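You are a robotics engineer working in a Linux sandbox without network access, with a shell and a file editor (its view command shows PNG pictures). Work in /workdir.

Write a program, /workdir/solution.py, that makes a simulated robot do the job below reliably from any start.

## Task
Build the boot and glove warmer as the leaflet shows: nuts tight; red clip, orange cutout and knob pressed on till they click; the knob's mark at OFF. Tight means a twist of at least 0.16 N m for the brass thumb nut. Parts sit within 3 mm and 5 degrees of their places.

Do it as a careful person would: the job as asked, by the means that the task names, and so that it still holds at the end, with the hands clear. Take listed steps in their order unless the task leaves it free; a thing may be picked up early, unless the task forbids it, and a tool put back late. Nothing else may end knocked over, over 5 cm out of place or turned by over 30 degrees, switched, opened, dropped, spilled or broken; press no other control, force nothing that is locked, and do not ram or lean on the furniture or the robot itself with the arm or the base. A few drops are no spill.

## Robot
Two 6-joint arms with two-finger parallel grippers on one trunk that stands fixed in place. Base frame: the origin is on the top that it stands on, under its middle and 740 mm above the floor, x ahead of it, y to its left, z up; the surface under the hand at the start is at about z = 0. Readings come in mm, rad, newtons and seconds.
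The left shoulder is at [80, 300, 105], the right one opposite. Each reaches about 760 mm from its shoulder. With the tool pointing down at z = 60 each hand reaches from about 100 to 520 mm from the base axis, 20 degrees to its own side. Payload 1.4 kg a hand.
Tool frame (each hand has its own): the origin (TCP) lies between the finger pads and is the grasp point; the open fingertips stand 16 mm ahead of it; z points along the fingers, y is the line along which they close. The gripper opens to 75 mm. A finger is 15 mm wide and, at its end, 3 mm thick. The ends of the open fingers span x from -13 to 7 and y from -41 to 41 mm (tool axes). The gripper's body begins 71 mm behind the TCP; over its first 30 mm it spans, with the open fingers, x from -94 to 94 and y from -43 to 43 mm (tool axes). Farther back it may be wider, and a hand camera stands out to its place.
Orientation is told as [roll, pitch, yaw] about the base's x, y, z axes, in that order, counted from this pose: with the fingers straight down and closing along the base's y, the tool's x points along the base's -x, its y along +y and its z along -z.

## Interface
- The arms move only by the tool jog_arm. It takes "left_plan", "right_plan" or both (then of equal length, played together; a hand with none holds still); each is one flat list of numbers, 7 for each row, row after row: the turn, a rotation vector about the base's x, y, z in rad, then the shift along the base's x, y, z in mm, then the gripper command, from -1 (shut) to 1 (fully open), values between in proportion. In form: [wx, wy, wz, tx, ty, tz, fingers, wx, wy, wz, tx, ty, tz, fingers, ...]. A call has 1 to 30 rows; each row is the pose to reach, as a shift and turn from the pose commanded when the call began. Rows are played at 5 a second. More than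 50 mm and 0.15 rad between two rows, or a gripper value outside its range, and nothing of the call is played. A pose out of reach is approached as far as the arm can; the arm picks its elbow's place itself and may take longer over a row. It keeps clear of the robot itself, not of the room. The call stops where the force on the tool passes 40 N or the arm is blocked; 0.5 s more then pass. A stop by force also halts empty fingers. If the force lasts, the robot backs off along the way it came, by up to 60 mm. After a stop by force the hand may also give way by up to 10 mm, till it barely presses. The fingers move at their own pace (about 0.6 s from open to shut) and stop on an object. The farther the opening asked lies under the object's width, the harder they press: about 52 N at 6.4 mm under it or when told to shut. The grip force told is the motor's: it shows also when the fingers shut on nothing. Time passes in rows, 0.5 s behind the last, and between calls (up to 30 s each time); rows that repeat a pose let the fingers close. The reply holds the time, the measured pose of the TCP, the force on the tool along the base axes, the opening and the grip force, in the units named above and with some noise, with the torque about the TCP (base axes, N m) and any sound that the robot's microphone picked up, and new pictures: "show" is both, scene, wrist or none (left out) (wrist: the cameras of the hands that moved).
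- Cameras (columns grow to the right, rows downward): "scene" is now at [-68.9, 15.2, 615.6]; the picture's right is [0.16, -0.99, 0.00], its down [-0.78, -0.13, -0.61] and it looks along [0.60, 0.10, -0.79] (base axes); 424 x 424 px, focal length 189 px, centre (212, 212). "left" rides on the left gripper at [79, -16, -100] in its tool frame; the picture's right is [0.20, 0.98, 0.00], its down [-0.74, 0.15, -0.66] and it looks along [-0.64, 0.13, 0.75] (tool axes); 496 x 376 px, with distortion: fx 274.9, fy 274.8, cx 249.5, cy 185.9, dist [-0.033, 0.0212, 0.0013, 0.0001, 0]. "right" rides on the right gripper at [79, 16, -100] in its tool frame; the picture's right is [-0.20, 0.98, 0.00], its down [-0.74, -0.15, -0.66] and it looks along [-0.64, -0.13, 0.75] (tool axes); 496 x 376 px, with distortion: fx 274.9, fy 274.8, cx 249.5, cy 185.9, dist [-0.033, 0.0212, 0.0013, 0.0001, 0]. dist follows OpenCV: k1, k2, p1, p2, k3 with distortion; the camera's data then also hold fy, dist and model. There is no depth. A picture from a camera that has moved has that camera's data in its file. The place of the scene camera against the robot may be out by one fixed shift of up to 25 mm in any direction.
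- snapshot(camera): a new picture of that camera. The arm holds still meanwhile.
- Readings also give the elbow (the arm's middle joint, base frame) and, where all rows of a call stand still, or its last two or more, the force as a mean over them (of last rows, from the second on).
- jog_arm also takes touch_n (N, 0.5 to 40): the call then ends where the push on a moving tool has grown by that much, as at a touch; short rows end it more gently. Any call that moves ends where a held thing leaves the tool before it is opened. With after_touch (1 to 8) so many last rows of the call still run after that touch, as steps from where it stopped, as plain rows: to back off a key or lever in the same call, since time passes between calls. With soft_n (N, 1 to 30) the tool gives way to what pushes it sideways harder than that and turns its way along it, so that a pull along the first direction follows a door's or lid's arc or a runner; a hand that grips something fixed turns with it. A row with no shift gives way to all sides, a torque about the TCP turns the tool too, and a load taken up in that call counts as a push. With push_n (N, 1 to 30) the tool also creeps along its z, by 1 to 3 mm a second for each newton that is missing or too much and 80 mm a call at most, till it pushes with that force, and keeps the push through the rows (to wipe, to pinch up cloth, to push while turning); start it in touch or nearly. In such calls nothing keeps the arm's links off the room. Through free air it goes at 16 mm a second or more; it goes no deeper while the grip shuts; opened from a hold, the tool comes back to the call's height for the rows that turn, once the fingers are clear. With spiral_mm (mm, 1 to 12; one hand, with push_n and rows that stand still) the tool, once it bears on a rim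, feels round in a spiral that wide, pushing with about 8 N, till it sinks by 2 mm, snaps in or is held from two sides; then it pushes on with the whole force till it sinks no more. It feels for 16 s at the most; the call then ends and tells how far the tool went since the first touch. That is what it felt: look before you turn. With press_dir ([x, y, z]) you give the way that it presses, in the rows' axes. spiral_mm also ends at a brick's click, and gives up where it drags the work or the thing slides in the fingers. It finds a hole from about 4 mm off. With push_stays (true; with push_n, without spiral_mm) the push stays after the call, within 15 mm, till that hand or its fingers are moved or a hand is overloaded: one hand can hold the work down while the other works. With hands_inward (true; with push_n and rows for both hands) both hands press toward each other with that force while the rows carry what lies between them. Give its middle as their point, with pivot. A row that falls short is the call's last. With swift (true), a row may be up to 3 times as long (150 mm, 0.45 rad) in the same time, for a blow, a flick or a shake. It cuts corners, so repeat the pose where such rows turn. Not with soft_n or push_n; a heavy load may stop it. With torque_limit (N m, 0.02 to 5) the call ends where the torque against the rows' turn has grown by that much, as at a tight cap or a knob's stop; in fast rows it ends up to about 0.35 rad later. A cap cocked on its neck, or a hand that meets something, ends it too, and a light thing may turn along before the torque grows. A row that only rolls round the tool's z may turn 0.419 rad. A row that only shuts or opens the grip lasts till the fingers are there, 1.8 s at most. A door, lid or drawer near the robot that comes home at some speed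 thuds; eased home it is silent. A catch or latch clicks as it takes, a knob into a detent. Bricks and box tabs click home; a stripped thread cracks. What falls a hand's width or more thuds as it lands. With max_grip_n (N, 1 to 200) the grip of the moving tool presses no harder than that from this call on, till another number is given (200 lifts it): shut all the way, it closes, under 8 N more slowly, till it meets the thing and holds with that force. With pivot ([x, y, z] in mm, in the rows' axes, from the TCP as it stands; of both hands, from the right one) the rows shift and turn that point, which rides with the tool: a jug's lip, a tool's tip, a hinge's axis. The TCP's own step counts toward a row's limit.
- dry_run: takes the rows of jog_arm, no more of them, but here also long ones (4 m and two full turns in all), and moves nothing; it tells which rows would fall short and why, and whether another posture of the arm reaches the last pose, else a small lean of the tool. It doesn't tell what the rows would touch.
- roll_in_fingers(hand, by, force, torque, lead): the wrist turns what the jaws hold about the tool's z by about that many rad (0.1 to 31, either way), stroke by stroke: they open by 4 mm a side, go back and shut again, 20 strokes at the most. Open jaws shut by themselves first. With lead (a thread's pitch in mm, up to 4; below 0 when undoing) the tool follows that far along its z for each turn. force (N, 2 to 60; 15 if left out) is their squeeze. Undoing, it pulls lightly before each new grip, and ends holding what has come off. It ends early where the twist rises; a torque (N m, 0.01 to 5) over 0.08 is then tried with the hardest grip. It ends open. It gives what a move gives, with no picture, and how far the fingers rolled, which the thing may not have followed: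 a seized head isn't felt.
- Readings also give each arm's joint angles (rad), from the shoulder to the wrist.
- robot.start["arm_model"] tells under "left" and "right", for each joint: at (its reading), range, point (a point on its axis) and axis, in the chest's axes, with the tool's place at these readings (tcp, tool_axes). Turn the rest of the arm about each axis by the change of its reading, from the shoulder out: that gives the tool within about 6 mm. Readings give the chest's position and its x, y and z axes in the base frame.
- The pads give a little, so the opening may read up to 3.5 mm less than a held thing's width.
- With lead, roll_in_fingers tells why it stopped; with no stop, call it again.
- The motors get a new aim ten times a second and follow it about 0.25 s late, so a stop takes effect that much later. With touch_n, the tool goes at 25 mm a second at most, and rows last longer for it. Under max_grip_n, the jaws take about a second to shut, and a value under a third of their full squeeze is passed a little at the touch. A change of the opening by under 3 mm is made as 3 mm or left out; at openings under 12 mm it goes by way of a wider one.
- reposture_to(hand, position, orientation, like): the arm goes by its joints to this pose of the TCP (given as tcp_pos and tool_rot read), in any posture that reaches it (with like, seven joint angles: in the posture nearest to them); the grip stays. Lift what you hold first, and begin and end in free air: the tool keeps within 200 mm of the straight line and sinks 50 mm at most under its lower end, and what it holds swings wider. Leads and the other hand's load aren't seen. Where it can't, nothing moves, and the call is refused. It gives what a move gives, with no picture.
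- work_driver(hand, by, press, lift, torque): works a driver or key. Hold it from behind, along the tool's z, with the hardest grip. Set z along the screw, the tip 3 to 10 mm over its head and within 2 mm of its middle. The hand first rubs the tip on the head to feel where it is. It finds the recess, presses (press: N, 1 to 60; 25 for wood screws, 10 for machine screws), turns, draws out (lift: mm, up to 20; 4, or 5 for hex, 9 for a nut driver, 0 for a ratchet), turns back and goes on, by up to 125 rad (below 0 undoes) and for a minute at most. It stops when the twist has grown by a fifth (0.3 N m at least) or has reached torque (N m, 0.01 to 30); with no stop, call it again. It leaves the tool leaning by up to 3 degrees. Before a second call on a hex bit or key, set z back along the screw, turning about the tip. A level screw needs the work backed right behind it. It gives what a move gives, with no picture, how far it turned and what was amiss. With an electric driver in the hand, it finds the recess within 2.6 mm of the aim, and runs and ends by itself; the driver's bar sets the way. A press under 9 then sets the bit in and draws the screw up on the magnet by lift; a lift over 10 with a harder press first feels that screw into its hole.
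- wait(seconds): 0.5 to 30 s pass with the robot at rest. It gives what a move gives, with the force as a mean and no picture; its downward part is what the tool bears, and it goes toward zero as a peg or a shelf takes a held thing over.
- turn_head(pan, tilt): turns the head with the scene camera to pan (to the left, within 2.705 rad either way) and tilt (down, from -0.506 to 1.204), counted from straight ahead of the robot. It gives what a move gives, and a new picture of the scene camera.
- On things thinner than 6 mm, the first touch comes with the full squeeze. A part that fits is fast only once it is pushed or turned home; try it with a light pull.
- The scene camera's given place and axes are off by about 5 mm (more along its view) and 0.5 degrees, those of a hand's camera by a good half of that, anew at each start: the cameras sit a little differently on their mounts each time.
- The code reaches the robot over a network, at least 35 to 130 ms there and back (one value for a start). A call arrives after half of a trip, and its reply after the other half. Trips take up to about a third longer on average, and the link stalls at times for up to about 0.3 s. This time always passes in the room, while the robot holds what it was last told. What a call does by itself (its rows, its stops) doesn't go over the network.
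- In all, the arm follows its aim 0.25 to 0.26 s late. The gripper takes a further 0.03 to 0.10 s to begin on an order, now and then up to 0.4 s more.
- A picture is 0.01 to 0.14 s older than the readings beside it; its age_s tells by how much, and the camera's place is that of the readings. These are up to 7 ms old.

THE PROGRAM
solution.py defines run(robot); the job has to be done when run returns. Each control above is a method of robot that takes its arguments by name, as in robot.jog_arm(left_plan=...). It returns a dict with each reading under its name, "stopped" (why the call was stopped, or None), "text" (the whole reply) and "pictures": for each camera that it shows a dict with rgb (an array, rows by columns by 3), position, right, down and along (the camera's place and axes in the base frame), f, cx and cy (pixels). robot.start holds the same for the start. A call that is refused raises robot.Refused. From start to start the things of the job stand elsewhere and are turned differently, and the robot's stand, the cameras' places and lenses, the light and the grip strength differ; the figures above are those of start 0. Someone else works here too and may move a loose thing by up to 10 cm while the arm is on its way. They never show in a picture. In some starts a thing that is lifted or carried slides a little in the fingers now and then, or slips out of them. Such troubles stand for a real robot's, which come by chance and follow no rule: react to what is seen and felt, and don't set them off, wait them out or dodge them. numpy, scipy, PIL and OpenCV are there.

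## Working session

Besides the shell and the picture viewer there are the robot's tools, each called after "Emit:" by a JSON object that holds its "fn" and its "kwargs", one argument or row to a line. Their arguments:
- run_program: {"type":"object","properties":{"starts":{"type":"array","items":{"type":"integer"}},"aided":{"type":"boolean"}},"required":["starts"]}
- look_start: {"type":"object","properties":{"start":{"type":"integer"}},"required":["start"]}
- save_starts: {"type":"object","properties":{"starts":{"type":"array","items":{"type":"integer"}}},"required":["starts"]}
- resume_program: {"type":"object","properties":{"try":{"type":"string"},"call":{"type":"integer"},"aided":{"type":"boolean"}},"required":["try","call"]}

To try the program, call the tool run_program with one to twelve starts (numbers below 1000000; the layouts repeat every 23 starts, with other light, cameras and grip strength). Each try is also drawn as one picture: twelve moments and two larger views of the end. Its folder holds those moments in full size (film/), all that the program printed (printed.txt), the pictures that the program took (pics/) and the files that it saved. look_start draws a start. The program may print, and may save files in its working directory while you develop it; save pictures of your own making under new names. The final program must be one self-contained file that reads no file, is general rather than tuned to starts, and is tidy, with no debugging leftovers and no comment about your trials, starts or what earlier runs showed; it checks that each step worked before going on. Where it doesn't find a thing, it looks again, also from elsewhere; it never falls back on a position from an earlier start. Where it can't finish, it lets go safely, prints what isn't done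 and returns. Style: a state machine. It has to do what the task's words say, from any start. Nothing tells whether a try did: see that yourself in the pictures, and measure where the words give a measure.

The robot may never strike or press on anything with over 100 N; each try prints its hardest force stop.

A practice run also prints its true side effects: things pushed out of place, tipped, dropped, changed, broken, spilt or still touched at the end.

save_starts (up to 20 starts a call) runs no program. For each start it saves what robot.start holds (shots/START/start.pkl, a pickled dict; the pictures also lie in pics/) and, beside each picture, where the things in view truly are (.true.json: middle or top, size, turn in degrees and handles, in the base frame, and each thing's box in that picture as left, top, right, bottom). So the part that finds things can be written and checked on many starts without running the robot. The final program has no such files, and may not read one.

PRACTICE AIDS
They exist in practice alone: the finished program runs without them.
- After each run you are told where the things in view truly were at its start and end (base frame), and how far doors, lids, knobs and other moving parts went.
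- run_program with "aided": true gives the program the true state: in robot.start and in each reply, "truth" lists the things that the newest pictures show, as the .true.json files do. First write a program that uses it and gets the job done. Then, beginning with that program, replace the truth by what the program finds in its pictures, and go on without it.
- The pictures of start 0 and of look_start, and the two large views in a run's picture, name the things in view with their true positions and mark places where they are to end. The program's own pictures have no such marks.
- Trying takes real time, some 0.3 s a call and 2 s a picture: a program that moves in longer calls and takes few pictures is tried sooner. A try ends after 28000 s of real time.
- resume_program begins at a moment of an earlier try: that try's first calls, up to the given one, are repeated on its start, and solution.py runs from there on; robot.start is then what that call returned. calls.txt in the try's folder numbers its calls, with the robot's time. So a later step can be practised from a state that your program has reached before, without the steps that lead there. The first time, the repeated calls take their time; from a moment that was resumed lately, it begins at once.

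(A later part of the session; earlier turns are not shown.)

```bash
cd /workdir && cat src/d_view.py && cat harness.py
```

```text
# ---------------------------------------------------------------- pictures and edge fitting

def camera_of(picture):
    """The pose of a picture's camera as the robot reads it."""
    u, _, vt = np.linalg.svd(np.array([picture["right"], picture["down"], picture["along"]], float).T)
    return pose(picture["position"], u @ vt)


def direction_of(normals):
    """Which of eight directions each edge has in a picture."""
    return np.round(heading(normals) * 8 / np.pi).astype(int) % 8


class View:
    """A picture with the pose of its camera; for a hand's camera also the hand and its joint angles."""

    def __init__(self, picture, camera, hand=None, q=None, drift=None, tool=None, opening=0.0):
        self.rgb, self.camera, self.hand, self.q, self.drift = picture["rgb"], camera, hand, q, drift
        self.focal = np.array([picture["f"], picture.get("fy", picture["f"])], float)
        self.centre = np.array([picture["cx"], picture["cy"]], float)
        self.lens = np.array(picture.get("dist", np.zeros(5)), float)
        self.size = np.array(self.rgb.shape[1::-1])
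        self.opening, self.fingers = opening, None if tool is None else hand_solid(opening)
        self.tool_in_camera = None if tool is None else inv(camera) @ tool
        self.sighting = None

    @property
    def eye(self):
        return at(self.camera)

    @property
    def tool(self):
        return self.camera @ self.tool_in_camera

    def project(self, points):
        """Pixels of points; those behind the camera or far to its side land outside the picture."""
        local = (points - self.eye) @ axes(self.camera)
        flat = local[..., :2] / np.maximum(local[..., 2:], np.maximum(norm(local[..., :2])[..., None] / 3, 1e-3))
        x, y, r2 = flat[..., 0], flat[..., 1], (flat ** 2).sum(-1)
        k1, k2, p1, p2, k3 = self.lens
        skew = np.stack([2 * p1 * x * y + p2 * (r2 + 2 * x * x), p1 * (r2 + 2 * y * y) + 2 * p2 * x * y], -1)
        return (flat * (1 + r2 * (k1 + r2 * (k2 + r2 * k3)))[..., None] + skew) * self.focal + self.centre

    def rays(self, pixels):
        pixels = np.asarray(pixels, float)
        flat = cv2.undistortPoints(((pixels - self.centre) / self.focal).reshape(-1, 1, 2), np.eye(3), self.lens)
        return unit(np.c_[flat[:, 0], np.ones(len(flat))] @ axes(self.camera).T).reshape(pixels.shape[:-1] + (3,))

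    def on_plane(self, pixels, height):
        rays = self.rays(pixels)
        return self.eye + rays * (height - self.eye[2]) / np.minimum(rays[..., 2:], -1e-3)

    def framed(self, pixels, border=3):
        return ((pixels > border) & (pixels < self.size - 1 - border)).all(-1)

    def shows(self, points, others=()):
        """Which points are in the picture and hidden neither by the hand nor by the other (solid, pose) pairs."""
        seen = self.framed(self.project(points))
        for solid, T, slack in [(s, T, 0.1) for s, T in others] + (
                [(self.fingers, self.tool, -1.0)] if self.fingers else []):
            if seen.any():
                back = inv(T)
                seen[seen] = ~solid.hides(carry(back, points[seen]), carry(back, [self.eye])[0], slack)
        return seen

    @property
    def grid(self):
        """The middles of the picture's blocks of 2 x 2 pixels."""
        return 2.0 * np.dstack(np.indices(self.size[::-1] // 2)[::-1]) + 0.5

    @cached_property
    def open_to_view(self):
        """For each block, whether it is well clear of the hand."""
        back, rays = inv(self.tool), self.rays(self.grid[::2, ::2])
        hidden = self.fingers.hides(carry(back, self.eye + 400 * rays.reshape(-1, 3)), carry(back, [self.eye])[0], -3.0)
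        return ~hidden.reshape(rays.shape[:2]).repeat(2, 0).repeat(2, 1)

    @property
    @lru_cache(6)
    def slopes(self):
        smooth = cv2.GaussianBlur(self.rgb.astype(np.float32), (0, 0), 0.6)
        return cv2.Scharr(smooth, -1, 1, 0, scale=1 / 32), cv2.Scharr(smooth, -1, 0, 1, scale=1 / 32)

    @cached_property
    def grain(self):
        """The slope that mere noise has in this picture."""
        return max(0.8, float(np.median(np.sqrt((self.slopes[0][::4, ::4] ** 2).mean(-1)))))

    @property
    @lru_cache(1)
    def edge_maps(self):
        """Blurred edge strength for each of eight directions."""
        maps = []
        for angle in np.arange(8) * np.pi / 8:
            across = np.sqrt(((self.slopes[0] * np.cos(angle) + self.slopes[1] * np.sin(angle)) ** 2).mean(-1))
            along = np.sqrt(((self.slopes[1] * np.cos(angle) - self.slopes[0] * np.sin(angle)) ** 2).mean(-1))
            strength = np.clip((across - along - self.grain) / (4 * self.grain), 0, 1).astype(np.float32)
            maps.append(cv2.GaussianBlur(strength, (0, 0), 2.0) - cv2.GaussianBlur(strength, (0, 0), 9.0))
        return np.array(maps)

    def edge_samples(self, solid, T, others=()):
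        """Points, pixels and picture normals of a solid's visible edges, with their rates and blurs across them."""
        points, tangents, blurs = solid.edges(carry(inv(T), [self.eye])[0])
        points, tangents = carry(T, points), tangents @ axes(T).T
        seen = self.shows(points, others)
        points, tangents, blurs = points[seen], tangents[seen], blurs[seen]
        pixels = self.project(points)
        rates = (self.project(points[:, None] + 0.01 * np.eye(3)) - pixels[:, None]) * 100
        along = unit(np.einsum("nk,nkj->nj", tangents, rates))
        normals = np.c_[-along[:, 1], along[:, 0]]
        rates = np.einsum("nkj,nj->nk", rates, normals)
        return points, pixels, normals, rates, blurs * norm(rates)[:, None]

    def outline(self, things, T, others=()):
        """The edge samples of (solid, pose) pairs that share the frame T."""
        placed = [(solid, T @ local) for solid, local in things]
        found = [self.edge_samples(*thing, [*others, *placed[:k], *placed[k + 1:]]) for k, thing in enumerate(placed)]
        return [np.vstack(column) for column in zip(*found)]

    def edge_scores(self, pixels, normals):
        """How well sets of edge samples lie on the picture's edges."""
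        spots = np.clip(pixels + 0.5, 0, self.size - 1).astype(int)
        return (self.edge_maps[direction_of(normals), spots[..., 1], spots[..., 0]] * self.framed(pixels, 0)).mean(-1)

    def edge_peaks(self, pixels, normals, reach):
        """Offsets and weights of the three strongest edges across each sample."""
        steps = np.arange(-reach - 0.5, reach + 0.6, 0.5)
        grid = (pixels[:, None] + normals[:, None] * steps[:, None]).astype(np.float32)
        slope = sum(cv2.remap(s, grid[..., 0], grid[..., 1], cv2.INTER_CUBIC) * normals[:, k, None, None]
                    for k, s in enumerate(self.slopes))
        slope = np.sqrt((slope ** 2).mean(-1))
        before, here, after = slope[:, :-2], slope[:, 1:-1], slope[:, 2:]
        peaks = np.where((here > before) & (here >= after), here, 0)
        offsets = steps[1:-1] + 0.25 * (before - after) / np.minimum(before - 2 * here + after, -1e-6)
        best = np.argsort(-peaks, 1)[:, :3]
        peaks, offsets = np.take_along_axis(peaks, best, 1), np.take_along_axis(offsets, best, 1)
        weights = np.clip((peaks / self.grain - 1.5) / 4, 0, 1) * np.sqrt(peaks / np.maximum(peaks[:, :1], 1e-6))
        return np.where(peaks > 0, offsets, 0), weights


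@dataclass
class Fit:
    T: np.ndarray
    info: np.ndarray      # what the pictures tell about a nudge of T
    support: float = 0.0  # share of the edge samples that lie on an edge of the picture
    even: float = 0.0     # the same, but long edges don't outvote short ones that run another way
    count: int = 0

    @property
    def weight(self):
        """How many more samples lie on edges than chance would have it."""
        return self.count * (self.even - 0.35)


def fit_edges(views, things, T, info, others=(), reaches=(4, 2, 1.5), start=None):
    """Fits the frame that some (solid, pose) pairs share to the edges in the views.

    T is the expected pose and info the inverse covariance of its nudge. The search begins at start, or at T.
    """
    current = T if start is None else start
    for reach in reaches:
        found = []
        for view in views:
            points, pixels, normals, rates, blurs = view.outline(things, current, others)
            if len(points):
                found.append((np.c_[np.cross(points - at(current), rates), rates], blurs, direction_of(normals),
                              *view.edge_peaks(pixels, normals, reach)))
        if not found:
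            return Fit(current, np.zeros((6, 6)))
        rows, blurs, directions, offsets, weights = (np.concatenate(column) for column in zip(*found))
        step, so_far = np.zeros(6), gap(T, current)
        for spread in np.geomspace(reach / 2, max(0.45, reach / 6), 6):
            misses = offsets - (rows @ step)[:, None]
            likely = weights * np.exp(-0.5 * misses ** 2 / (spread ** 2 + blurs ** 2))
            share = likely / (likely.sum(1, keepdims=True) + 0.25) / (1 + (blurs / max(spread, 0.7)) ** 2)
            seen = rows.T @ (rows * share.sum(1, keepdims=True))
            step = np.linalg.solve(seen + info, rows.T @ (share * offsets).sum(1) - info @ so_far)
        current = nudged(current, step)
    misses = offsets - (rows @ step)[:, None]
    hits = (weights * np.exp(-0.5 * misses ** 2 / (0.5 + blurs ** 2))).max(1)
    even = np.average(hits, weights=1 / (np.bincount(directions)[directions] + 8))
    return Fit(current, seen, float(hits.mean()), float(even), len(rows))


def certainty(turns, shifts, rot=np.eye(3)):
    """Inverse covariance of a nudge from its standard deviations (degrees, mm) along the axes rot."""
    both = np.kron(np.eye(2), rot)
    return both @ np.diag(np.r_[rad(np.broadcast_to(turns, 3)), np.broadcast_to(shifts, 3)] ** -2.0) @ both.T


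def lever(arm):
    """Turns a nudge about one point into the same nudge about a point that lies arm further."""
    out = np.eye(6)
    out[3:, :3] = np.cross(np.eye(3), arm).T
    return out


def best_starts(view, things, T, poses, others=(), count=3):
    """Of some poses near T, a few unlike ones in which the things' edges fall best on the picture's."""
    points, _, normals, *_ = view.outline(things, T, others)
    if len(points) < 10:
        return []
    pick = np.linspace(0, len(points) - 1, min(len(points), 150)).astype(int)
    points, normals = carry(inv(T), points[pick]), normals[pick]
    scores = np.concatenate([view.edge_scores(view.project(carry(some, points)), normals)
                             for some in np.array_split(poses, len(poses) // 1000 + 1)])
    poses = poses[np.argsort(-scores)[:100]]
    pixels, starts = view.project(carry(poses, points)), []
    while len(poses) and len(starts) < count:
        starts.append(poses[0])
        unlike = norm(pixels - pixels[0]).mean(1) > 3.5
        poses, pixels = poses[unlike], pixels[unlike]
    return starts


def scan_camera(view, things, span):
    """Camera poses, turned by up to span pixels, from which the fixtures' edges fall best on the picture's."""
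    _, pixels, normals, *_ = view.outline(things, HERE)
    if len(pixels) < 60:
        return []
    pick = np.linspace(0, len(pixels) - 1, min(len(pixels), 350)).astype(int)
    pans = np.stack(np.meshgrid(*[np.arange(-span, span + 1, 3.0)] * 2), -1).reshape(-1, 2) / view.focal
    flat, ranked = (pixels[pick] - view.centre) / view.focal, []
    for roll, zoom in itertools.product(rad([-4, -2, 0, 2, 4]), (0.94, 1, 1.06)):
        rots = turn(np.c_[pans[:, 1], -pans[:, 0], np.full(len(pans), roll)])
        local = np.c_[flat.mean(0) + (flat - flat.mean(0)) * zoom, np.ones(len(flat))] @ rots
        scores = view.edge_scores(local[..., :2] / local[..., 2:] * view.focal + view.centre, normals[pick])
        ranked.append((scores.max(), pose(view.eye / zoom, axes(view.camera) @ rots[scores.argmax()])))
    return [camera for _, camera in sorted(ranked, key=lambda entry: -entry[0])[:5]]


# ---------------------------------------------------------------- self-calibration

class Calibration:
    """Where the tools and cameras truly are in the board's frame, learnt from the pictures of the case and board.

    For each arm: the joints' zero errors, their give under the arm's weight, their play, the camera's mount and
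    the arm's footing. The last three unknowns are the board's heading and place in the base frame.
    """
    ARM_MEAN = np.r_[np.zeros(6), [0, 8e-4, 0.001, 0.005, 0.008, 0], [0.0025, 2e-4, 0, 6e-4, 8e-4, 8e-4], np.zeros(6),
                     [0, -0.015, 0, 0, 0, 0]]
    ARM_SPREAD = np.r_[[0.01, 0.01, 0.012, 0.04, 0.03, 0.03], [1e-6, 3e-4, 3e-4, 0.002, 0.002, 1e-6],
                       [7e-4, 3e-4, 3e-4, 5e-4, 5e-4, 5e-4], [0.005] * 3, [2.0] * 3, [0.01, 0.01, 1e-6, 7, 7, 3]]
    UNMODELLED = np.diag(np.r_[rad([0.08] * 3), [0.35] * 3] ** 2)

    def __init__(self, mounts, board):
        self.mounts, self.sightings = mounts, []
        self.prior = np.r_[self.ARM_MEAN, self.ARM_MEAN, heading(axes(board) @ X), at(board)[:2]]
        self.spread = np.r_[self.ARM_SPREAD, self.ARM_SPREAD, 0.03, 20, 20]
        self.values, self.covariance = self.prior.copy(), np.diag(self.spread ** 2)

    def _own(self, hand, values):
        start = 30 * HANDS.index(hand)
        return np.split((self.values if values is None else values)[..., start:start + 30], 5, -1)

    def base(self, values=None):
        """The robot's base frame."""
        values = self.values if values is None else values
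        return inv(pose(values[..., -2:] @ np.eye(2, 3), about(Z, values[..., -3])))

    def footing(self, hand, values=None):
        """The frame in which an arm's kinematics hold."""
        return self.base(values) @ nudged(pose(base_of(hand)), self._own(hand, values)[4]) @ pose(-base_of(hand))

    def bend(self, hand, q, drift=0.0, values=None):
        """What to add to read joint angles to get the true ones; drift is the way that each last moved."""
        zero, give, play = self._own(hand, values)[:3]
        return zero + give * weight_torque(hand, q) - play * drift

    def mount(self, hand, values=None):
        error = self._own(hand, values)[3]
        return self.mounts[hand] @ pose(error[..., 3:], turn(error[..., :3]))

    def tool(self, hand, q, drift=0.0, values=None):
        return self.footing(hand, values) @ forward(hand, q + self.bend(hand, q, drift, values))

    def camera(self, hand, q, drift=0.0, values=None):
        return self.tool(hand, q, drift, values) @ self.mount(hand, values)

    def _rates(self, hand, q, drift):
        """The cameras' poses, and how their nudges follow the unknowns."""
        steps = 1e-3 * self.spread
        seen = self.camera(hand, q, drift, (self.values + np.r_[np.zeros((1, len(steps))), np.diag(steps)])[:, None])
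        return seen[0], np.moveaxis(gap(seen[:1], seen[1:]), 0, -1) / steps

    def doubt(self, view):
        """Covariance of the nudge of the view's camera."""
        rates = self._rates(view.hand, view.q[None], view.drift[None])[1][0]
        return rates @ self.covariance @ rates.T + self.UNMODELLED

    def slack(self, view):
        """By how many pixels things may lie off where the view expects them."""
        doubt = self.doubt(view)
        return view.focal[0] * np.sqrt(np.trace(doubt[:3, :3]) + np.trace(doubt[3:, 3:]) / 300 ** 2)

    def sight(self, view, things, others=()):
        """Finds the view's camera from (solid, pose) pairs in the board's frame. Gives a Fit of the camera."""
        expected, slack, to_board = view.camera, self.slack(view), lever(-view.eye)
        info = np.linalg.inv(4 * to_board @ self.doubt(view) @ to_board.T)
        starts = scan_camera(view, things, min(66, 3 * np.ceil(slack))) if slack > 4 else [expected]
        fits = []
        for start in starts:
            moved = expected @ inv(start)
            fits.append(fit_edges([view], things, HERE, info, [(s, moved @ T) for s, T in others],
                                  (7, 4, 2.5, 1.5) if slack > 4 else (4, 2, 1.5), moved))
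        if not fits:
            return Fit(expected, np.zeros((6, 6)))
        best = max(fits, key=lambda fit: fit.support)
        return Fit(inv(best.T) @ expected, to_board.T @ best.info @ to_board, best.support, best.even, best.count)

    def learn(self, view, fit):
        """Adds a sighting and solves for the unknowns again."""
        info = np.linalg.inv(np.linalg.inv(fit.info / 4 + 1e-6 * np.eye(6)) + self.UNMODELLED)
        self.sightings.append((view.hand, view.q, view.drift, fit.T, info))
        for _ in range(2 if len(self.sightings) < 20 else 1):
            normal, pull = np.diag(self.spread ** -2), (self.prior - self.values) / self.spread ** 2
            for hand in HANDS:
                own = [sighting[1:] for sighting in self.sightings if sighting[0] == hand]
                if own:
                    q, drift, seen, info = (np.array(column) for column in zip(*own))
                    expected, rates = self._rates(hand, q, drift)
                    miss = gap(expected, seen)
                    trust = info / (1 + np.einsum("ni,nij,nj->n", miss, info, miss) / 40)[:, None, None] ** 0.5
                    weighted = np.einsum("nik,nij->nkj", rates, trust)
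                    normal = normal + np.einsum("nkj,njl->kl", weighted, rates)
                    pull = pull + np.einsum("nkj,nj->k", weighted, miss)
            self.covariance = np.linalg.inv(normal)
            self.values = self.values + self.covariance @ pull
"""Development only: records the calls and the views of a try, and checkpoints."""
import pickle,time,os,re,sys,glob,traceback,numpy as np,cv2
import core
from core import *
np.set_printoptions(precision=1,suppress=True,linewidth=190)
cv2.setNumThreads(1)
class Tap:
    def __init__(s,robot): s._r=robot;s.fresh=None;s.start=robot.start;s.Refused=robot.Refused;s.n=0;s.truth={};s.note(robot.start);s.clock=0;s.last=None
    def note(s,r):
        for t in r.get('truth') or []:
            old=s.truth.setdefault(t['name'],[])
            old[:]=[o for o in old if np.linalg.norm(np.subtract(o['centre'],t['centre']))>12]+[t]
        if r.get('truth'): s.fresh=r['truth']
    def __getattr__(s,n):
        def f(**k):
            r=getattr(s._r,n)(**k);s.note(r);s.n+=1;s.clock=r.get('clock',s.clock);s.last=r;return r
        return f
def slim(v): return dict(rgb=v.rgb,f=v.focal[0],fy=v.focal[1],cx=v.centre[0],cy=v.centre[1],dist=v.lens,camera=v.camera,hand=v.hand,q=v.q,drift=v.drift,tool=v.tool,opening=v.opening,support=v.sighting.support,count=v.sighting.count)
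NAMED={**{'K'+k.name:k for k in KIT},**{f'S{i}':s for i,s in enumerate(STEPS)}}
IDS={id(v):k for k,v in NAMED.items()}
class Pk(pickle.Pickler):
    def persistent_id(s,o): return 'robot' if isinstance(o,Tap) else IDS.get(id(o))
def save(o,f):
    with open(f,'wb') as h: Pk(h).dump(o)
def restore(f,robot=None):
    with open(f,'rb') as h:
        u=pickle.Unpickler(h);u.persistent_load=lambda k: robot if k=='robot' else NAMED[k];return u.load()
def deg(g): return np.r_[np.degrees(g[:3]),g[3:]]
def sounds(t): return re.findall(r'[^\n]*(?:sound|hear|click|thud)[^\n]*',t)
def tilt(T): return np.degrees(np.arccos(np.clip(-T[2,2],-1,1)))
Plan.__repr__=lambda p:f'{p.part.kind.name} {p.arm.hand} c{p.cost:.1f} w{p.width:.0f} t{tilt(p.source.T@p.grasp):.0f}>{tilt(p.target.T@p.grasp):.0f} {at(p.source.T).round()}>{at(p.target.T).round()} hold{at(inv(p.grasp)).round()}'
def remarks(r): return [l for l in r['text'].splitlines() if not re.match('left_|right_|clock|chest|head |truth',l)]
core.deg,core.sounds,core.remarks=deg,sounds,remarks
TAP=[None]
def dbg(*a): print(f'{TAP[0].clock:5.0f}',*a)
def keep(view,rig):
    t=TAP[0];d=slim(view);d['parts']=[(p.kind.name,p.T) for p in rig.bench.parts];arm=[a for a in rig.arms if a.hand==view.hand][0]
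    d['held']=arm.part and (rig.bench.parts.index(arm.part),arm.hold);d['truth']=getattr(t,'fresh',None);d['leaflet']=rig.bench.leaflet
    d['case']=rig.bench.case
    d['rgb']=cv2.imencode('.png',d['rgb'])[1];os.makedirs('views',exist_ok=True);pickle.dump(d,open(f'views/{t.n}.pkl','wb'))
    if rig.bench.parts: dbg(f'  [view {t.n}]')
def trace(arm,rows,options):
    with open('trace.pkl','ab') as h: pickle.dump((TAP[0].n,sys._getframe(2).f_code.co_name,arm.hand,arm.aim,rows,arm.q,arm.bias,arm.part and arm.part.kind.name,arm.force),h)
def start_no(): return int(re.search(r'start(\d+)',os.getcwd()).group(1))
def session(robot,resume=None,skip=False):
    """Gives (job,state). resume: checkpoint file; skip: take the survey's result from an earlier try."""
    sys.stdout=open('log.txt','w',buffering=1)
    robot=TAP[0]=Tap(robot);core.dbg,core.keep,core.trace=dbg,keep,trace
    if resume:
        job,name,robot.n=restore(resume,robot);return job,getattr(job,name)
    job=Job(robot)
    f=f'/workdir/ck/{start_no()}.pkl'
    if skip and os.path.exists(f):
        old=restore(f,robot)[0];job.begin();c=job.rig.cal;o=old.rig.cal
        c.values,c.covariance,c.sightings,c.prior=o.values,o.covariance,o.sightings,o.prior
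        job.bench.parts,job.bench.leaflet,job.bench.unseen=old.bench.parts,old.bench.leaflet,None;job.searches=2
        for a in job.rig.arms: job.rig.park(a)
        return job,job.choose
    return job,job.begin
def drive(job,state,until=lambda job:False):
    robot=TAP[0];t=time.time()
    try:
        while state:
            name=state.__name__
            if name in('choose','deliver','turn'):
                save((job,name,robot.n),f'ck{robot.n}.pkl');dbg('==',name,'call',robot.n)
                if name=='choose' and until(job): break
            if hasattr(job,'advance'): state=job.advance(state)
            else: state=state()
            if name=='survey' and state.__name__=='choose': os.makedirs('/workdir/ck',exist_ok=True);save((job,'choose',robot.n),f'/workdir/ck/{start_no()}.pkl')
    except Exception: traceback.print_exc(file=sys.stdout)
    dbg('end; cpu',round(time.process_time()),'real',round(time.time()-t))
def fitted(job): return len(STEPS)-len(job.to_do)
```

```bash
cd /workdir && cat src/f_bench.py && cat src/e_detect.py
```

```text
# ---------------------------------------------------------------- the arms and the room they have

STIFFNESS = np.array([80, 80, 80, 10, 10, 10]) * 1000.0


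class Arm:
    """An arm's readings, what it was last told, the postures it has refused, and its geometry in the board's frame."""

    def __init__(self, hand, reading):
        self.hand, self.cal, self.q = hand, None, None
        self.drift, self.bias = np.zeros(6), np.zeros(6)
        self.read(reading)
        self.aim, self.adrift, self.asked, self.barred = self.q, True, WIDEST, []
        self.part, self.hold, self.width, self.belief = None, None, 0.0, None
        picture = reading["pictures"][hand]
        self.mount = inv(forward(hand, self.q)) @ camera_of(picture)
        self.lens = View(picture, HERE, tool=inv(self.mount), opening=WIDEST)

    def read(self, reading):
        tool = Rotation.from_euler("xyz", reading[f"{self.hand}_tool_rot"]).as_matrix() @ DOWN
        q = inverse(self.hand, pose(reading[f"{self.hand}_tcp_pos"], tool))
        if self.q is not None:
            self.drift = np.clip(self.drift + (q - self.q) / 0.004, -1, 1)
        self.q, self.opening = q, reading[f"{self.hand}_gripper_width"]
        self.force, self.moment = (np.array(reading[f"{self.hand}_{name}"], float) for name in ("force", "moment"))

    @property
    def tool(self):
        return self.cal.tool(self.hand, self.q, self.drift)

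    @property
    def root(self):
        return carry(self.cal.footing(self.hand), [base_of(self.hand)])[0]

    @property
    def emptied(self):
        """Whether the part that the hand should hold is gone."""
        return self.part is not None and self.opening < self.width - 7

    @property
    def load(self):
        """The balls of the held part, in the tool's frame."""
        return None if self.part is None else riding(self.part.kind, self.hold)

    def tool_at(self, q):
        return self.cal.tool(self.hand, q)

    def joints(self, tool):
        """The readings at which the tool truly has these poses."""
        q = inverse(self.hand, inv(self.cal.footing(self.hand)) @ tool)
        return q - self.cal.bend(self.hand, q)

    def balls(self, q, opening, load=None):
        centres, radii = arm_balls(self.hand, q + self.cal.bend(self.hand, q), opening, load)
        return carry(self.cal.footing(self.hand), centres), radii

    def room(self, q, things, cap, opening=None):
        """How far the arm, with what it holds, keeps from things at these joint angles, up to cap."""
        return clearance(*self.balls(q, opening or self.opening, self.load), things, cap)

    def giving(self, q, force, point):
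        """What to add to the joints' aim so that a point on the tool pushes with this force."""
        back = inv(self.cal.footing(self.hand))
        rates = jacobian(self.hand, q + self.cal.bend(self.hand, q), carry(back, [point])[0])
        return (axes(back) @ force) @ rates[..., 3:, :] / STIFFNESS


def riding(kind, hold):
    """A part's balls in the frame in which it has the pose hold."""
    return np.c_[carry(hold, kind.solid.balls[:, :3]), kind.solid.balls[:, 3]]


def leeway(q):
    """How far joint angles are from the nearest end of a joint's range."""
    return np.minimum(q - JOINT_MIN, JOINT_MAX - q).min(-1)


def clearance(centres, radii, things, cap=30.0):
    """For each set of balls, its least distance from the table and the (solid, pose) pairs, up to cap."""
    least = np.minimum((centres[..., 2] - radii).min(-1), cap)
    lo, hi = (centres - radii[:, None]).min(1) - cap, (centres + radii[:, None]).max(1) + cap
    for solid, T in things:
        corners = carry(T, solid.corners)
        near = np.flatnonzero((lo < corners.max(0)).all(1) & (hi > corners.min(0)).all(1) & (least > 0))
        if len(near):
            local = carry(inv(T), centres[near])
            reach = radii + least[near, None]
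            sets, balls = np.nonzero(np.maximum(solid.lo - local, local - solid.hi).max(-1) < reach)
            if len(sets):
                np.minimum.at(least, near[sets], solid.distance(local[sets, balls]) - radii[balls])
    return least


@dataclass(eq=False)
class Part:
    """A part that has been found: its pose, and its step once it is fitted."""
    kind: Kind
    T: np.ndarray
    step: Step = None

    @property
    def middle(self):
        return self.kind.middle_of(self.T)


ROOM = Solid(Box((TABLE[1, 0] + 10, 900), (-1200, 1200), (0, 900)), Box((-900, 900), (720, 1200), (0, 900)),
             Box((-900, 900), (-760, -1200), (0, 900)))


class Bench:
    """What stands on the table, as far as it is known. Unseen is a box in which anything may stand, or None."""

    def __init__(self, cal, arms):
        self.cal, self.arms = cal, arms
        self.case, self.leaflet, self.parts, self.unseen = HERE, LEAFLET_PLACE, [], Solid(Box(*TABLE.T, (0, 160)))

    @property
    def fitted(self):
        return [part for part in self.parts if part.step]

    @property
    def loose(self):
        return [part for part in self.parts if not part.step and part not in [arm.part for arm in self.arms]]

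    @property
    def missing(self):
        return KIT - Counter(part.kind for part in self.parts)

    def seat(self, step):
        return self.case @ step.seat

    def carrier(self, step):
        """The fitted part that takes a step's part; None where the case itself does."""
        return min((part for part in self.fitted if part.kind is step.onto),
                   key=lambda part: norm(at(part.step.seat) - at(step.seat)), default=None)

    def move_case(self, T):
        """Notes that the case, and all that is fitted to it, has slid on the board."""
        T = pose(at(T) * [1, 1, 0], about(Z, heading(axes(T) @ X)))
        for part in self.fitted:
            part.T = T @ inv(self.case) @ part.T
        self.case = T

    def ground(self):
        return Ground([(BOARD, HERE), (CASE, self.case)] + [(part.kind.solid, part.T) for part in self.fitted])

    def standing(self, without=()):
        """The fixtures and the parts that no hand holds, as (solid, pose) pairs."""
        return [(CASE, self.case), (BOARD, HERE), (PEGS, HERE), (LEAFLET, self.leaflet)] + [
            (part.kind.solid, part.T) for part in self.fitted + self.loose if part not in without]

    def obstacles(self, arm=None, without=()):
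        """All that is known to be in a hand's way; for a given arm also the other arm."""
        things = self.standing(without) + [(TRUNK, self.cal.base()), (ROOM, HERE)]
        for other in self.arms if arm else ():
            if other is not arm:
                things.append((Solid(Balls(*other.balls(other.q, other.opening, other.load))), HERE))
        return things


# ---------------------------------------------------------------- routes through free air

JOINT_REACH = np.array([350, 380, 380, 230, 180, 110])


class Router:
    """Finds short ways in joint space that keep an arm, and what it holds, clear of things."""
    MARGIN = 16.0

    def __init__(self, arm, things, rng):
        self.arm, self.things, self.rng = arm, things, rng

    def room(self, q):
        """The room at each set of joint angles: from the things, and from the robot's berth."""
        balls, berth = self.arm.balls(q, self.arm.opening, self.arm.load), [(BERTH, self.arm.cal.base())]
        return np.stack([clearance(*balls, things, self.MARGIN + 2) for things in (self.things, berth)], -1)

    def route(self, start, goal):
        """The waypoints after start, or None. Near a tight start or goal the margin is eased."""
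        ends = np.array([start, goal])
        tight = np.minimum(self.room(ends) - 0.5, self.MARGIN)

        def free(q):
            away = norm((q[:, None] - ends) * JOINT_REACH)[..., None]
            return (self.room(q) >= np.minimum((tight + 0.15 * np.maximum(away - 15, 0)).min(1), self.MARGIN)).all(1)

        def linked(a, b):
            count = int(norm((b - a) * JOINT_REACH) / 12) + 2
            q = np.linspace(a, b, count)
            return free(q[count // 4::max(1, count // 4)]).all() and free(q).all()

        if linked(start, goal):
            return [goal]
        for count, spread in ((70, 0.6), (160, 1.0), (300, 1.6)):
            shares = np.clip(self.rng.uniform(-0.4, 1.4, (4 * count, 1)), 0, 1)
            noise = self.rng.normal(0, [0.2, 0.4, 0.4, 0.4, 0.2, 0.3], (4 * count, 6)) - [0, 0.2, 0.1, 0.1, 0, 0]
            nodes = start + shares * (goal - start) + noise * spread * self.rng.uniform(0.15, 1, shares.shape)
            nodes = nodes[leeway(nodes) > 0.02]
            nodes = np.vstack([ends, nodes[free(nodes)][:count]])
            lengths = norm((nodes[:, None] - nodes) * JOINT_REACH) + 30
            known = set()
            for _ in range(4 * count):
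                before = dijkstra(lengths, indices=1, return_predecessors=True)[1]
                if before[0] < 0:
                    break
                path = [0]
                while path[-1] != 1:
                    path.append(before[path[-1]])
                for a, b in zip(path, path[1:]):
                    if (a, b) not in known and not linked(nodes[a], nodes[b]):
                        lengths[a, b] = lengths[b, a] = 0
                        break
                    known.add((a, b))
                else:
                    return list(nodes[path[1:]])
        return None


# ---------------------------------------------------------------- finding the board and the leaflet

def find_board(view):
    """The pose of the dark board on the pale table, in the base frame, from the head's picture; or None."""
    cell, corner, shape = 5.0, np.array([-200.0, -1000.0]), (220, 400)
    ground = np.dstack([*(np.indices(shape) * cell + corner[:, None, None]), np.full(shape, BOARD_TOP)])
    pixels = view.project(ground).astype(np.float32)
    red, green, blue = np.moveaxis(np.log(cv2.remap(view.rgb, pixels, None, cv2.INTER_LINEAR) + 4.0), -1, 0)
    near = (np.abs(ground[..., 0] - 250) < 250) & (np.abs(ground[..., 1]) < 400)
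    table = near & (green > np.percentile(green[near], 45)) & (red - blue > np.percentile((red - blue)[near], 45))
    shade, redness, warmth = (m - np.median(m[table]) for m in (green, red - green, green - blue))
    wood = (np.abs(shade) < 0.3) & (np.abs(redness) < 0.07) & (np.abs(warmth) < 0.1)
    board = (shade < -0.35) & (shade > -1.4) & (redness > 0.1) & (warmth < 0.05)
    evidence = (board.astype(np.float32) - wood) * view.framed(pixels)
    offsets = np.dstack(np.indices((201, 201)) - 100) * cell
    best = (0.2, None)
    for yaw in rad(np.arange(-60, 61, 2)):
        beyond = (np.abs(offsets @ about(Z, yaw)[:2, :2]) - BOARD.hi[:2]).max(-1)
        template = np.where(np.abs(beyond) < 50, -np.sign(beyond), 0).astype(np.float32)
        scores = cv2.filter2D(evidence, -1, template / np.abs(template).sum(), borderType=cv2.BORDER_CONSTANT)
        if scores.max() > best[0]:
            spot = corner + cell * np.array(np.unravel_index(scores.argmax(), shape))
            best = scores.max(), pose(np.r_[spot, 0], about(Z, yaw))
    return best[1]


def find_leaflet(views):
    def fitted(start):
        return fit_edges(views, [(SHEET, HERE)], start, certainty([0.1, 0.1, 3], [15, 15, 0.2]), [(BULK, HERE)],
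                         (8, 4, 2))

    outline = carry(LEAFLET_PLACE @ LEANING, SHEET.rims[:, :3])
    views = sorted(views, key=lambda view: -view.shows(outline).sum())[:6]
    best = max((fitted(shifted(LEAFLET_PLACE @ LEANING, (x, y, 0))) for x in (-4, 10) for y in range(-70, 71, 14)),
               key=lambda fit: fit.support)
    return fitted(best.T).T @ inv(LEANING) if best.support > 0.4 else LEAFLET_PLACE


# ---------------------------------------------------------------- finding the parts

UNKNOWN = COLOURS.index("any")


def on_table(points):
    return ((points[..., :2] > TABLE[0]) & (points[..., :2] < TABLE[1])).all(-1)


class Scene:
    """A view's pixels sorted by colour, and the depth and colour of what is known to stand in it."""

    def __init__(self, view, things):
        self.view, self.rays = view, view.rays(view.grid).astype(np.float32)
        self.depth = view.eye[2] / np.maximum(-self.rays[..., 2], 1e-3)
        self.backdrop = np.where(on_table(view.eye + self.rays * self.depth[..., None]), 0, UNKNOWN).astype(np.uint8)
        self.depth[~view.open_to_view] = 0
        for solid, T in things:
            self.add(solid, T)
        self.labels = self.sort_pixels()

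    def add(self, solid, T):
        eye = carry(inv(T), [self.view.eye])[0]
        for piece in solid.bulk:
            corners = self.view.project(carry(T, list(itertools.product(*zip(piece.lo, piece.hi))))) / 2
            (left, top), (right, bottom) = np.maximum([corners.min(0) - 2, corners.max(0) + 3], 0).astype(int)
            window = np.s_[top:bottom, left:right]
            depth = piece.entry(eye, self.rays[window] @ axes(T) + 1e-9, -0.5)
            nearer = depth < self.depth[window]
            self.depth[window][nearer] = depth[nearer]
            self.backdrop[window][nearer] = COLOURS.index(piece.colour)

    def sort_pixels(self):
        tones = np.log(cv2.GaussianBlur(self.view.rgb.astype(np.float32), (0, 0), 0.6) + 8) @ TONES
        ground = (self.backdrop < 2) & (self.depth > 0)
        casts = tones[::2, ::2][ground] - np.array([PAINTS["wood"][0], PAINTS["board"][0]])[self.backdrop[ground], :3]
        casts = casts[(np.abs(casts - WOOD_TONE) < [0.6, 0.12, 0.12]).all(1)]
        tones = np.moveaxis(tones - (np.median(casts, 0) if len(casts) > 150 else WOOD_TONE), -1, 0).astype(np.float32)
        misfits = [np.min([sum(np.log(spread) + 3 * np.log1p(((tone - mean) / spread) ** 2 / 5)
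                               for tone, mean, spread in zip(tones, blob[:3], blob[3:])) for blob in blobs], 0)
                   for blobs in PAINTS.values()]
        return np.argmin(misfits, 0).astype(np.uint8)

    def sample(self, points):
        """For each point: the colour of its pixel, whether it is in plain view, and the colour of what lies behind."""
        pixels = self.view.project(points)
        column, row = np.moveaxis(np.clip(pixels + 0.5, 0, self.view.size - 1).astype(int), -1, 0)
        seen = self.view.framed(pixels, 0) & (norm(points - self.view.eye) < self.depth[row // 2, column // 2] + 4)
        return self.labels[row, column], seen, self.backdrop[row // 2, column // 2]


def evidence(scenes, kind, T):
    """For each pose of a part: by how many pixels the scenes speak for it, and how many could."""
    points, normals, colours, areas = kind.solid.dots
    points, normals = carry(T, points), normals @ np.swapaxes(axes(T), -1, -2)
    total, possible = np.zeros((2, len(T)))
    for scene in scenes:
        sight = scene.view.eye - points
        pixels = np.einsum("hnk,hnk->hn", sight, normals) * areas * scene.view.focal[0] ** 2 / norm(sight) ** 3
        poses, dots = np.nonzero(pixels > 0)
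        labels, seen, behind = scene.sample(points[poses, dots])
        worth = AGREEMENT[colours[dots], labels, behind]
        pixels = pixels[poses, dots] * (seen & np.isfinite(worth))
        total += np.bincount(poses, pixels * np.nan_to_num(worth), len(T))
        possible += np.bincount(poses, pixels, len(T))
    return total, possible


class Ground:
    """The heights of the tops on which a loose part may lie: those of the table and of some upright things."""

    def __init__(self, things):
        self.heights = np.zeros(TABLE[1] - TABLE[0], np.int16)
        for solid, T in things:
            for piece in solid.bulk:
                corners = carry(T, list(itertools.product(*zip(piece.lo, piece.hi))))
                (x0, y0), (x1, y1) = self.cells(np.array([corners.min(0), corners.max(0) + 1]))
                window, top = self.heights[x0:x1, y0:y1], corners[:, 2].mean() + (piece.hi - piece.lo)[2] / 2
                flat = np.moveaxis(np.mgrid[x0:x1, y0:y1], 0, -1) + TABLE[0] + 0.5
                covered = piece.distance(carry(inv(T), np.dstack([flat, np.full(window.shape, top - 0.5)]))) <= 0
                window[covered] = np.maximum(window[covered], round(top))

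    def cells(self, points):
        return np.clip(points[..., :2] - TABLE[0], 0, np.array(self.heights.shape) - 1).astype(int)

    def under(self, points):
        return self.heights[tuple(np.moveaxis(self.cells(points), -1, 0))].astype(float)

    def laid(self, kind, rot, middle):
        """Poses in which a part, turned by rot, touches the ground with its middle over a point."""
        T = pose(middle * [1, 1, 0] - rot @ kind.middle, rot)
        points = carry(T, kind.solid.balls[:, :3])
        return shifted(T, (self.under(points) - points[..., 2]).max(-1)[..., None] * Z)


def refine(views, kind, T, others, turns=(5, 5, 8), shifts=(3, 3, 1.5)):
    """Fits a part to the edges in the views, from a pose that is known to about so many degrees and mm."""
    to_middle = lever(kind.middle_of(T) - at(T))
    info = to_middle.T @ certainty(turns, shifts) @ to_middle
    return fit_edges(views, [(kind.solid, HERE)], T, info, others, (3, 2, 1.5))


def tint_on_knob(view, T, radii, offsets):
    """How red a view shows a grid on the knob's top, which runs along and across the knob's x."""
    grid = np.array(list(itertools.product(radii, offsets, [KNOB_TOP])))
    pixels = view.project(carry(T, grid)).reshape(-1, len(offsets), 2).astype(np.float32)
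    rgb = cv2.remap(view.rgb.astype(np.float32), pixels, None, cv2.INTER_CUBIC)
    return (1 - (rgb[..., 1] + 8) / (rgb[..., 0] + 8)).reshape(T.shape[:-2] + (len(radii), len(offsets)))


def mark_angle(views, T):
    """By what angle about its axis the views show the knob's red mark turned from this pose, or None."""
    angles = rad(np.arange(-180, 180, 3))
    turned = T @ pose(rot=about(Z, angles))
    ends, tints = carry(turned, [(11, 0, KNOB_TOP)])[:, 0], {}
    for view in views:
        seen = view.shows(ends)
        if seen.mean() > 0.6 and unit(view.eye - ends[0]) @ axes(T)[:, 2] > 0.2:
            tint = tint_on_knob(view, turned, (5, 7, 9, 11), (-0.7, 0.7)).mean((1, 2))
            tints[view] = (tint - np.median(tint)) * seen
    if not tints or sum(tints.values()).max() < 0.09:
        return None
    best = sum(tints.values()).argmax()
    angle, view = angles[best], max(tints, key=lambda view: tints[view][best])
    radii, offsets = np.arange(2.5, 10.6, 0.5), np.arange(-4, 4.1, 0.25)
    for _ in range(2 if norm(view.eye - at(T)) < 220 else 0):
        tint = tint_on_knob(view, T @ pose(rot=about(Z, angle)), radii, offsets)
        pale, red = np.percentile(tint, [25, 95])
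        weights = np.maximum(tint - 0.7 * pale - 0.3 * red, 1e-6)
        angle += np.clip(np.polyfit(radii, weights @ offsets / weights.sum(1), 1)[0], -0.2, 0.2)
    return angle


def with_mark(views, kind, T):
    """A part's pose; the knob's is turned about its axis to where the views show its mark."""
    return T @ pose(rot=about(Z, kind is KNOB and mark_angle(views, T) or 0.0))


@dataclass(eq=False)
class Guess:
    score: float
    kind: Kind
    T: np.ndarray
    rest: np.ndarray
    scenes: list
    judged: bool = False
    doubtful: bool = False
    retried: bool = False


class Finder:
    """Finds loose parts in views, by their colours and edges, among the things that are known to stand there."""

    def __init__(self, views, things, ground, rng):
        self.things, self.ground, self.rng = list(things), ground, rng
        self.scenes = [Scene(view, things) for view in views]

    def best_scenes(self, point):
        """The scenes that show a place best."""
        around = point + 18 * np.array([X, -X, Y, -Y, Z])
        worth = np.array([scene.sample(around)[1].mean() / norm(scene.view.eye - point) for scene in self.scenes])
        return [self.scenes[k] for k in np.argsort(-worth)[:5] if worth[k] > 0]

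    def likely_spots(self, kinds, area):
        """For each kind, the spots within an area (two corners) over which its colour gathers."""
        cell = 5.0
        flat = np.dstack(np.meshgrid(*[np.arange(low, high, cell) for low, high in np.transpose(area)], indexing="ij"))
        points = np.stack([np.dstack([flat, self.ground.under(flat) + height]) for height in (4, 13, 30)])
        votes = {kind.colour: np.zeros(points.shape[:3], np.float32) for kind in kinds}
        views = np.zeros(points.shape[:3])
        for scene in self.scenes:
            labels, seen, behind = scene.sample(points)
            views += seen
            for colour, tally in votes.items():
                tally += seen * np.nan_to_num(AGREEMENT[COLOURS.index(colour), labels, behind])
        spots = {}
        for kind in kinds:
            share = np.maximum(votes[kind.colour] / (views + 1), 0)[:1 if kind is DECK else 3].mean(0)
            share = cv2.GaussianBlur(share, (0, 0), np.median(kind.size) / cell / 4)
            peaks = np.argwhere((share == cv2.dilate(share, np.ones((7, 7)))) & (share > 0.04))
            peaks = peaks[np.argsort(-share[tuple(peaks.T)])][:14 if kind.colour in ("white", "black") else 6]
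            spots[kind] = points[1][tuple(peaks.T)]
        return spots

    def guess(self, scenes, kind, rest, spot):
        """The pose near a spot in which a part that rests this way agrees best with the colours."""
        rng = self.rng
        turning = not (kind.round and abs(rest[2, 2]) > 0.9 and len(kind.alike) > 1)
        count = 160 if turning else 50
        spread = np.ptp(kind.solid.corners @ rest.T, axis=0)[:2].max() / 4 + 3
        rot = about(Z, rng.uniform(0, 2 * np.pi, count)) @ rest
        middle = spot + rng.normal(0, spread, (count, 3))
        for shift, yaw, tilt in ((0.5, 16, 0), (0.3, 9, 0), (0.15, 5, 5), (0.1, 3, 5), (0.05, 2, 3), (0, 0, 0)):
            T = self.ground.laid(kind, rot, middle)
            scores = evidence(scenes, kind, T)[0]
            best = np.argsort(-scores)[:5]
            if scores[best[0]] < 0 and yaw < 10:
                break
            kept = np.r_[best, best[rng.integers(0, 5, count // 4) // 2], best[rng.integers(0, 5, count // 8)]]
            fresh = (np.arange(len(kept)) >= 5)[:, None]
            flips = about(Z, np.pi * (rng.random(len(kept)) < 0.25) * fresh[:, 0])
            rot = turn(rng.normal(0, rad([tilt, tilt, yaw]), (len(kept), 3)) * fresh) @ flips @ rot[kept]
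            middle = middle[kept] + rng.normal(0, shift * spread + 0.5, (len(kept), 3)) * fresh
        return Guess(scores[best[0]], kind, T[best[0]], rest, scenes)

    def rested(self, views, kind, T):
        """Fits a part that lies on the ground: flat on a face, unless it fits clearly better tilted."""
        free = refine(views, kind, T, self.things, (6, 6, 8), (3, 3, 2))
        lowered = self.ground.laid(kind, axes(free.T), kind.middle_of(free.T))
        free = refine(views, kind, lowered, self.things, (2, 2, 4), (2, 2, 0.3))
        up = axes(free.T)[2]
        faces = np.array([Z, -Z, unit(up * [1, 1, 0])] if kind.round else [X, -X, Y, -Y, Z, -Z])
        face = axes(free.T) @ faces[np.argmax(faces @ up)]
        lowered = self.ground.laid(kind, aligning(face, Z) @ axes(free.T), kind.middle_of(free.T))
        flat = refine(views, kind, lowered, self.things, (0.02, 0.02, 4), (2, 2, 0.02))
        uneven = np.ptp(self.ground.under(carry(free.T, kind.solid.corners))) > 0
        return flat if flat.support > free.support - (0.04 if uneven else 0.15) else free

    def judge(self, guess):
        """Fits a guess to the edges and scores it anew; one that isn't plausible gets no score."""
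        views, kind = [scene.view for scene in guess.scenes], guess.kind
        fit = self.rested(views, kind, guess.T)
        (total,), (possible,) = evidence(guess.scenes, kind, fit.T[None])
        plausible = total > max((0.3 if fit.support < 0.65 else 0.05) * possible, 30) and fit.support > 0.35
        guess.score, guess.judged = total * (0.3 + fit.support) / 1.3 * plausible, True
        guess.T = with_mark(views, kind, fit.T)
        guess.doubtful = fit.support < 0.62
        guess.fit = fit, total, possible  #DEV

    def near(self, kind, T):
        """The pose of a part that is expected to have about this one, or None.

        Edges count for more than colours, which gloss and shade upset. The farther off a pose, the better it must fit.
        """
        views = [scene.view for scene in self.scenes]
        poses = nudged(T @ pose(kind.middle), planar_moves(9, 1, [-8, -4, 0, 4, 8])) @ pose(-kind.middle)
        starts = [T, *best_starts(views[0], [(kind.solid, HERE)], T, poses, self.things, 2)]
        fits = [refine(views, kind, start, self.things, (1, 1, 3), (2, 2, 0.5)) for start in starts]
        fits += [self.rested(views, kind, self.guess(self.scenes, kind, rest, kind.middle_of(T)).T)
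                 for rest in kind.rests]
        total, possible = evidence(self.scenes, kind, np.array([fit.T for fit in fits]))
        merits = np.array([(fit.support + fit.even) / 2 * fit.count / (fit.count + 10) for fit in fits])
        merits += 0.2 * np.clip(total / (possible + 30), 0, 1)
        needed = np.r_[0.5, np.full(len(starts) - 1, 0.6), np.full(len(kind.rests), 0.76)]
        best = np.where(merits > needed, merits - 0.4 * needed, 0).argmax()
        dbg('  near', [f"{f.support:.2f}/{f.count}/{t / (p + 1):.2f}" for f, t, p in zip(fits, total, possible)], best, merits[best].round(2), deg(gap(T, kind.likest(fits[best].T, T))))  #DEV
        return kind.likest(with_mark(views, kind, fits[best].T), T) if merits[best] > needed[best] else None

    def parts(self, wanted, area):
        """Looks within an area for the wanted numbers of each kind, the plainest first. Gives (kind, pose) pairs."""
        guesses, found, wanted = [], [], Counter(wanted)
        for kind, spots in self.likely_spots(list(wanted), area).items():
            for spot in spots:
                scenes = self.best_scenes(spot)
                guesses += [self.guess(scenes, kind, rest, spot) for rest in kind.rests if scenes]
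        while guesses:
            guess = max(guesses, key=lambda guess: guess.score * (0.93 if guess.rest is UPSIDE_DOWN else 1))
            if wanted[guess.kind] <= 0 or guess.score <= 0 or guess.judged and self.overlaps(guess):
                guesses.remove(guess)
            elif not guess.judged:
                self.judge(guess)
            elif guess.doubtful and not guess.retried:
                middle = guess.kind.middle_of(guess.T)
                fresh = [self.guess(guess.scenes, kind, rest, middle) for kind in +wanted
                         if kind.colour == guess.kind.colour for rest in 2 * kind.rests]
                guesses += fresh
                for tried in (guess, *fresh):
                    tried.retried = True
            else:
                found.append((guess.kind, guess.T))
                wanted[guess.kind] -= 1
                self.things.append((guess.kind.solid, guess.T))
                for scene in self.scenes:
                    scene.add(*self.things[-1])
                guesses = [self.beside(rival, guess) for rival in guesses if rival is not guess and wanted[rival.kind]]
        return found

    def overlaps(self, guess):
        """Whether a guess lies partly inside something that is known."""
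        dots = carry(guess.T, guess.kind.solid.dots[0])
        return any((solid.distance(carry(inv(T), dots)) < -2).mean() > 0.15 for solid, T in self.things)

    def beside(self, rival, found):
        """What is left of a guess once another part has been found."""
        middle = rival.kind.middle_of(rival.T)
        if norm(middle - found.kind.middle_of(found.T)) < 120 + found.kind.size.max() / 2:
            score = evidence(rival.scenes, rival.kind, rival.T[None])[0][0]
            if 0 < score < 0.7 * rival.score:
                moved = self.guess(rival.scenes, rival.kind, rival.rest, middle)
                rival.T, score = moved.T, moved.score
            inside = found.kind.solid.distance(carry(inv(found.T) @ rival.T, rival.kind.solid.dots[0])) < 0
            rival.score, rival.judged = score * (inside.mean() < 0.1), False
        return rival
```

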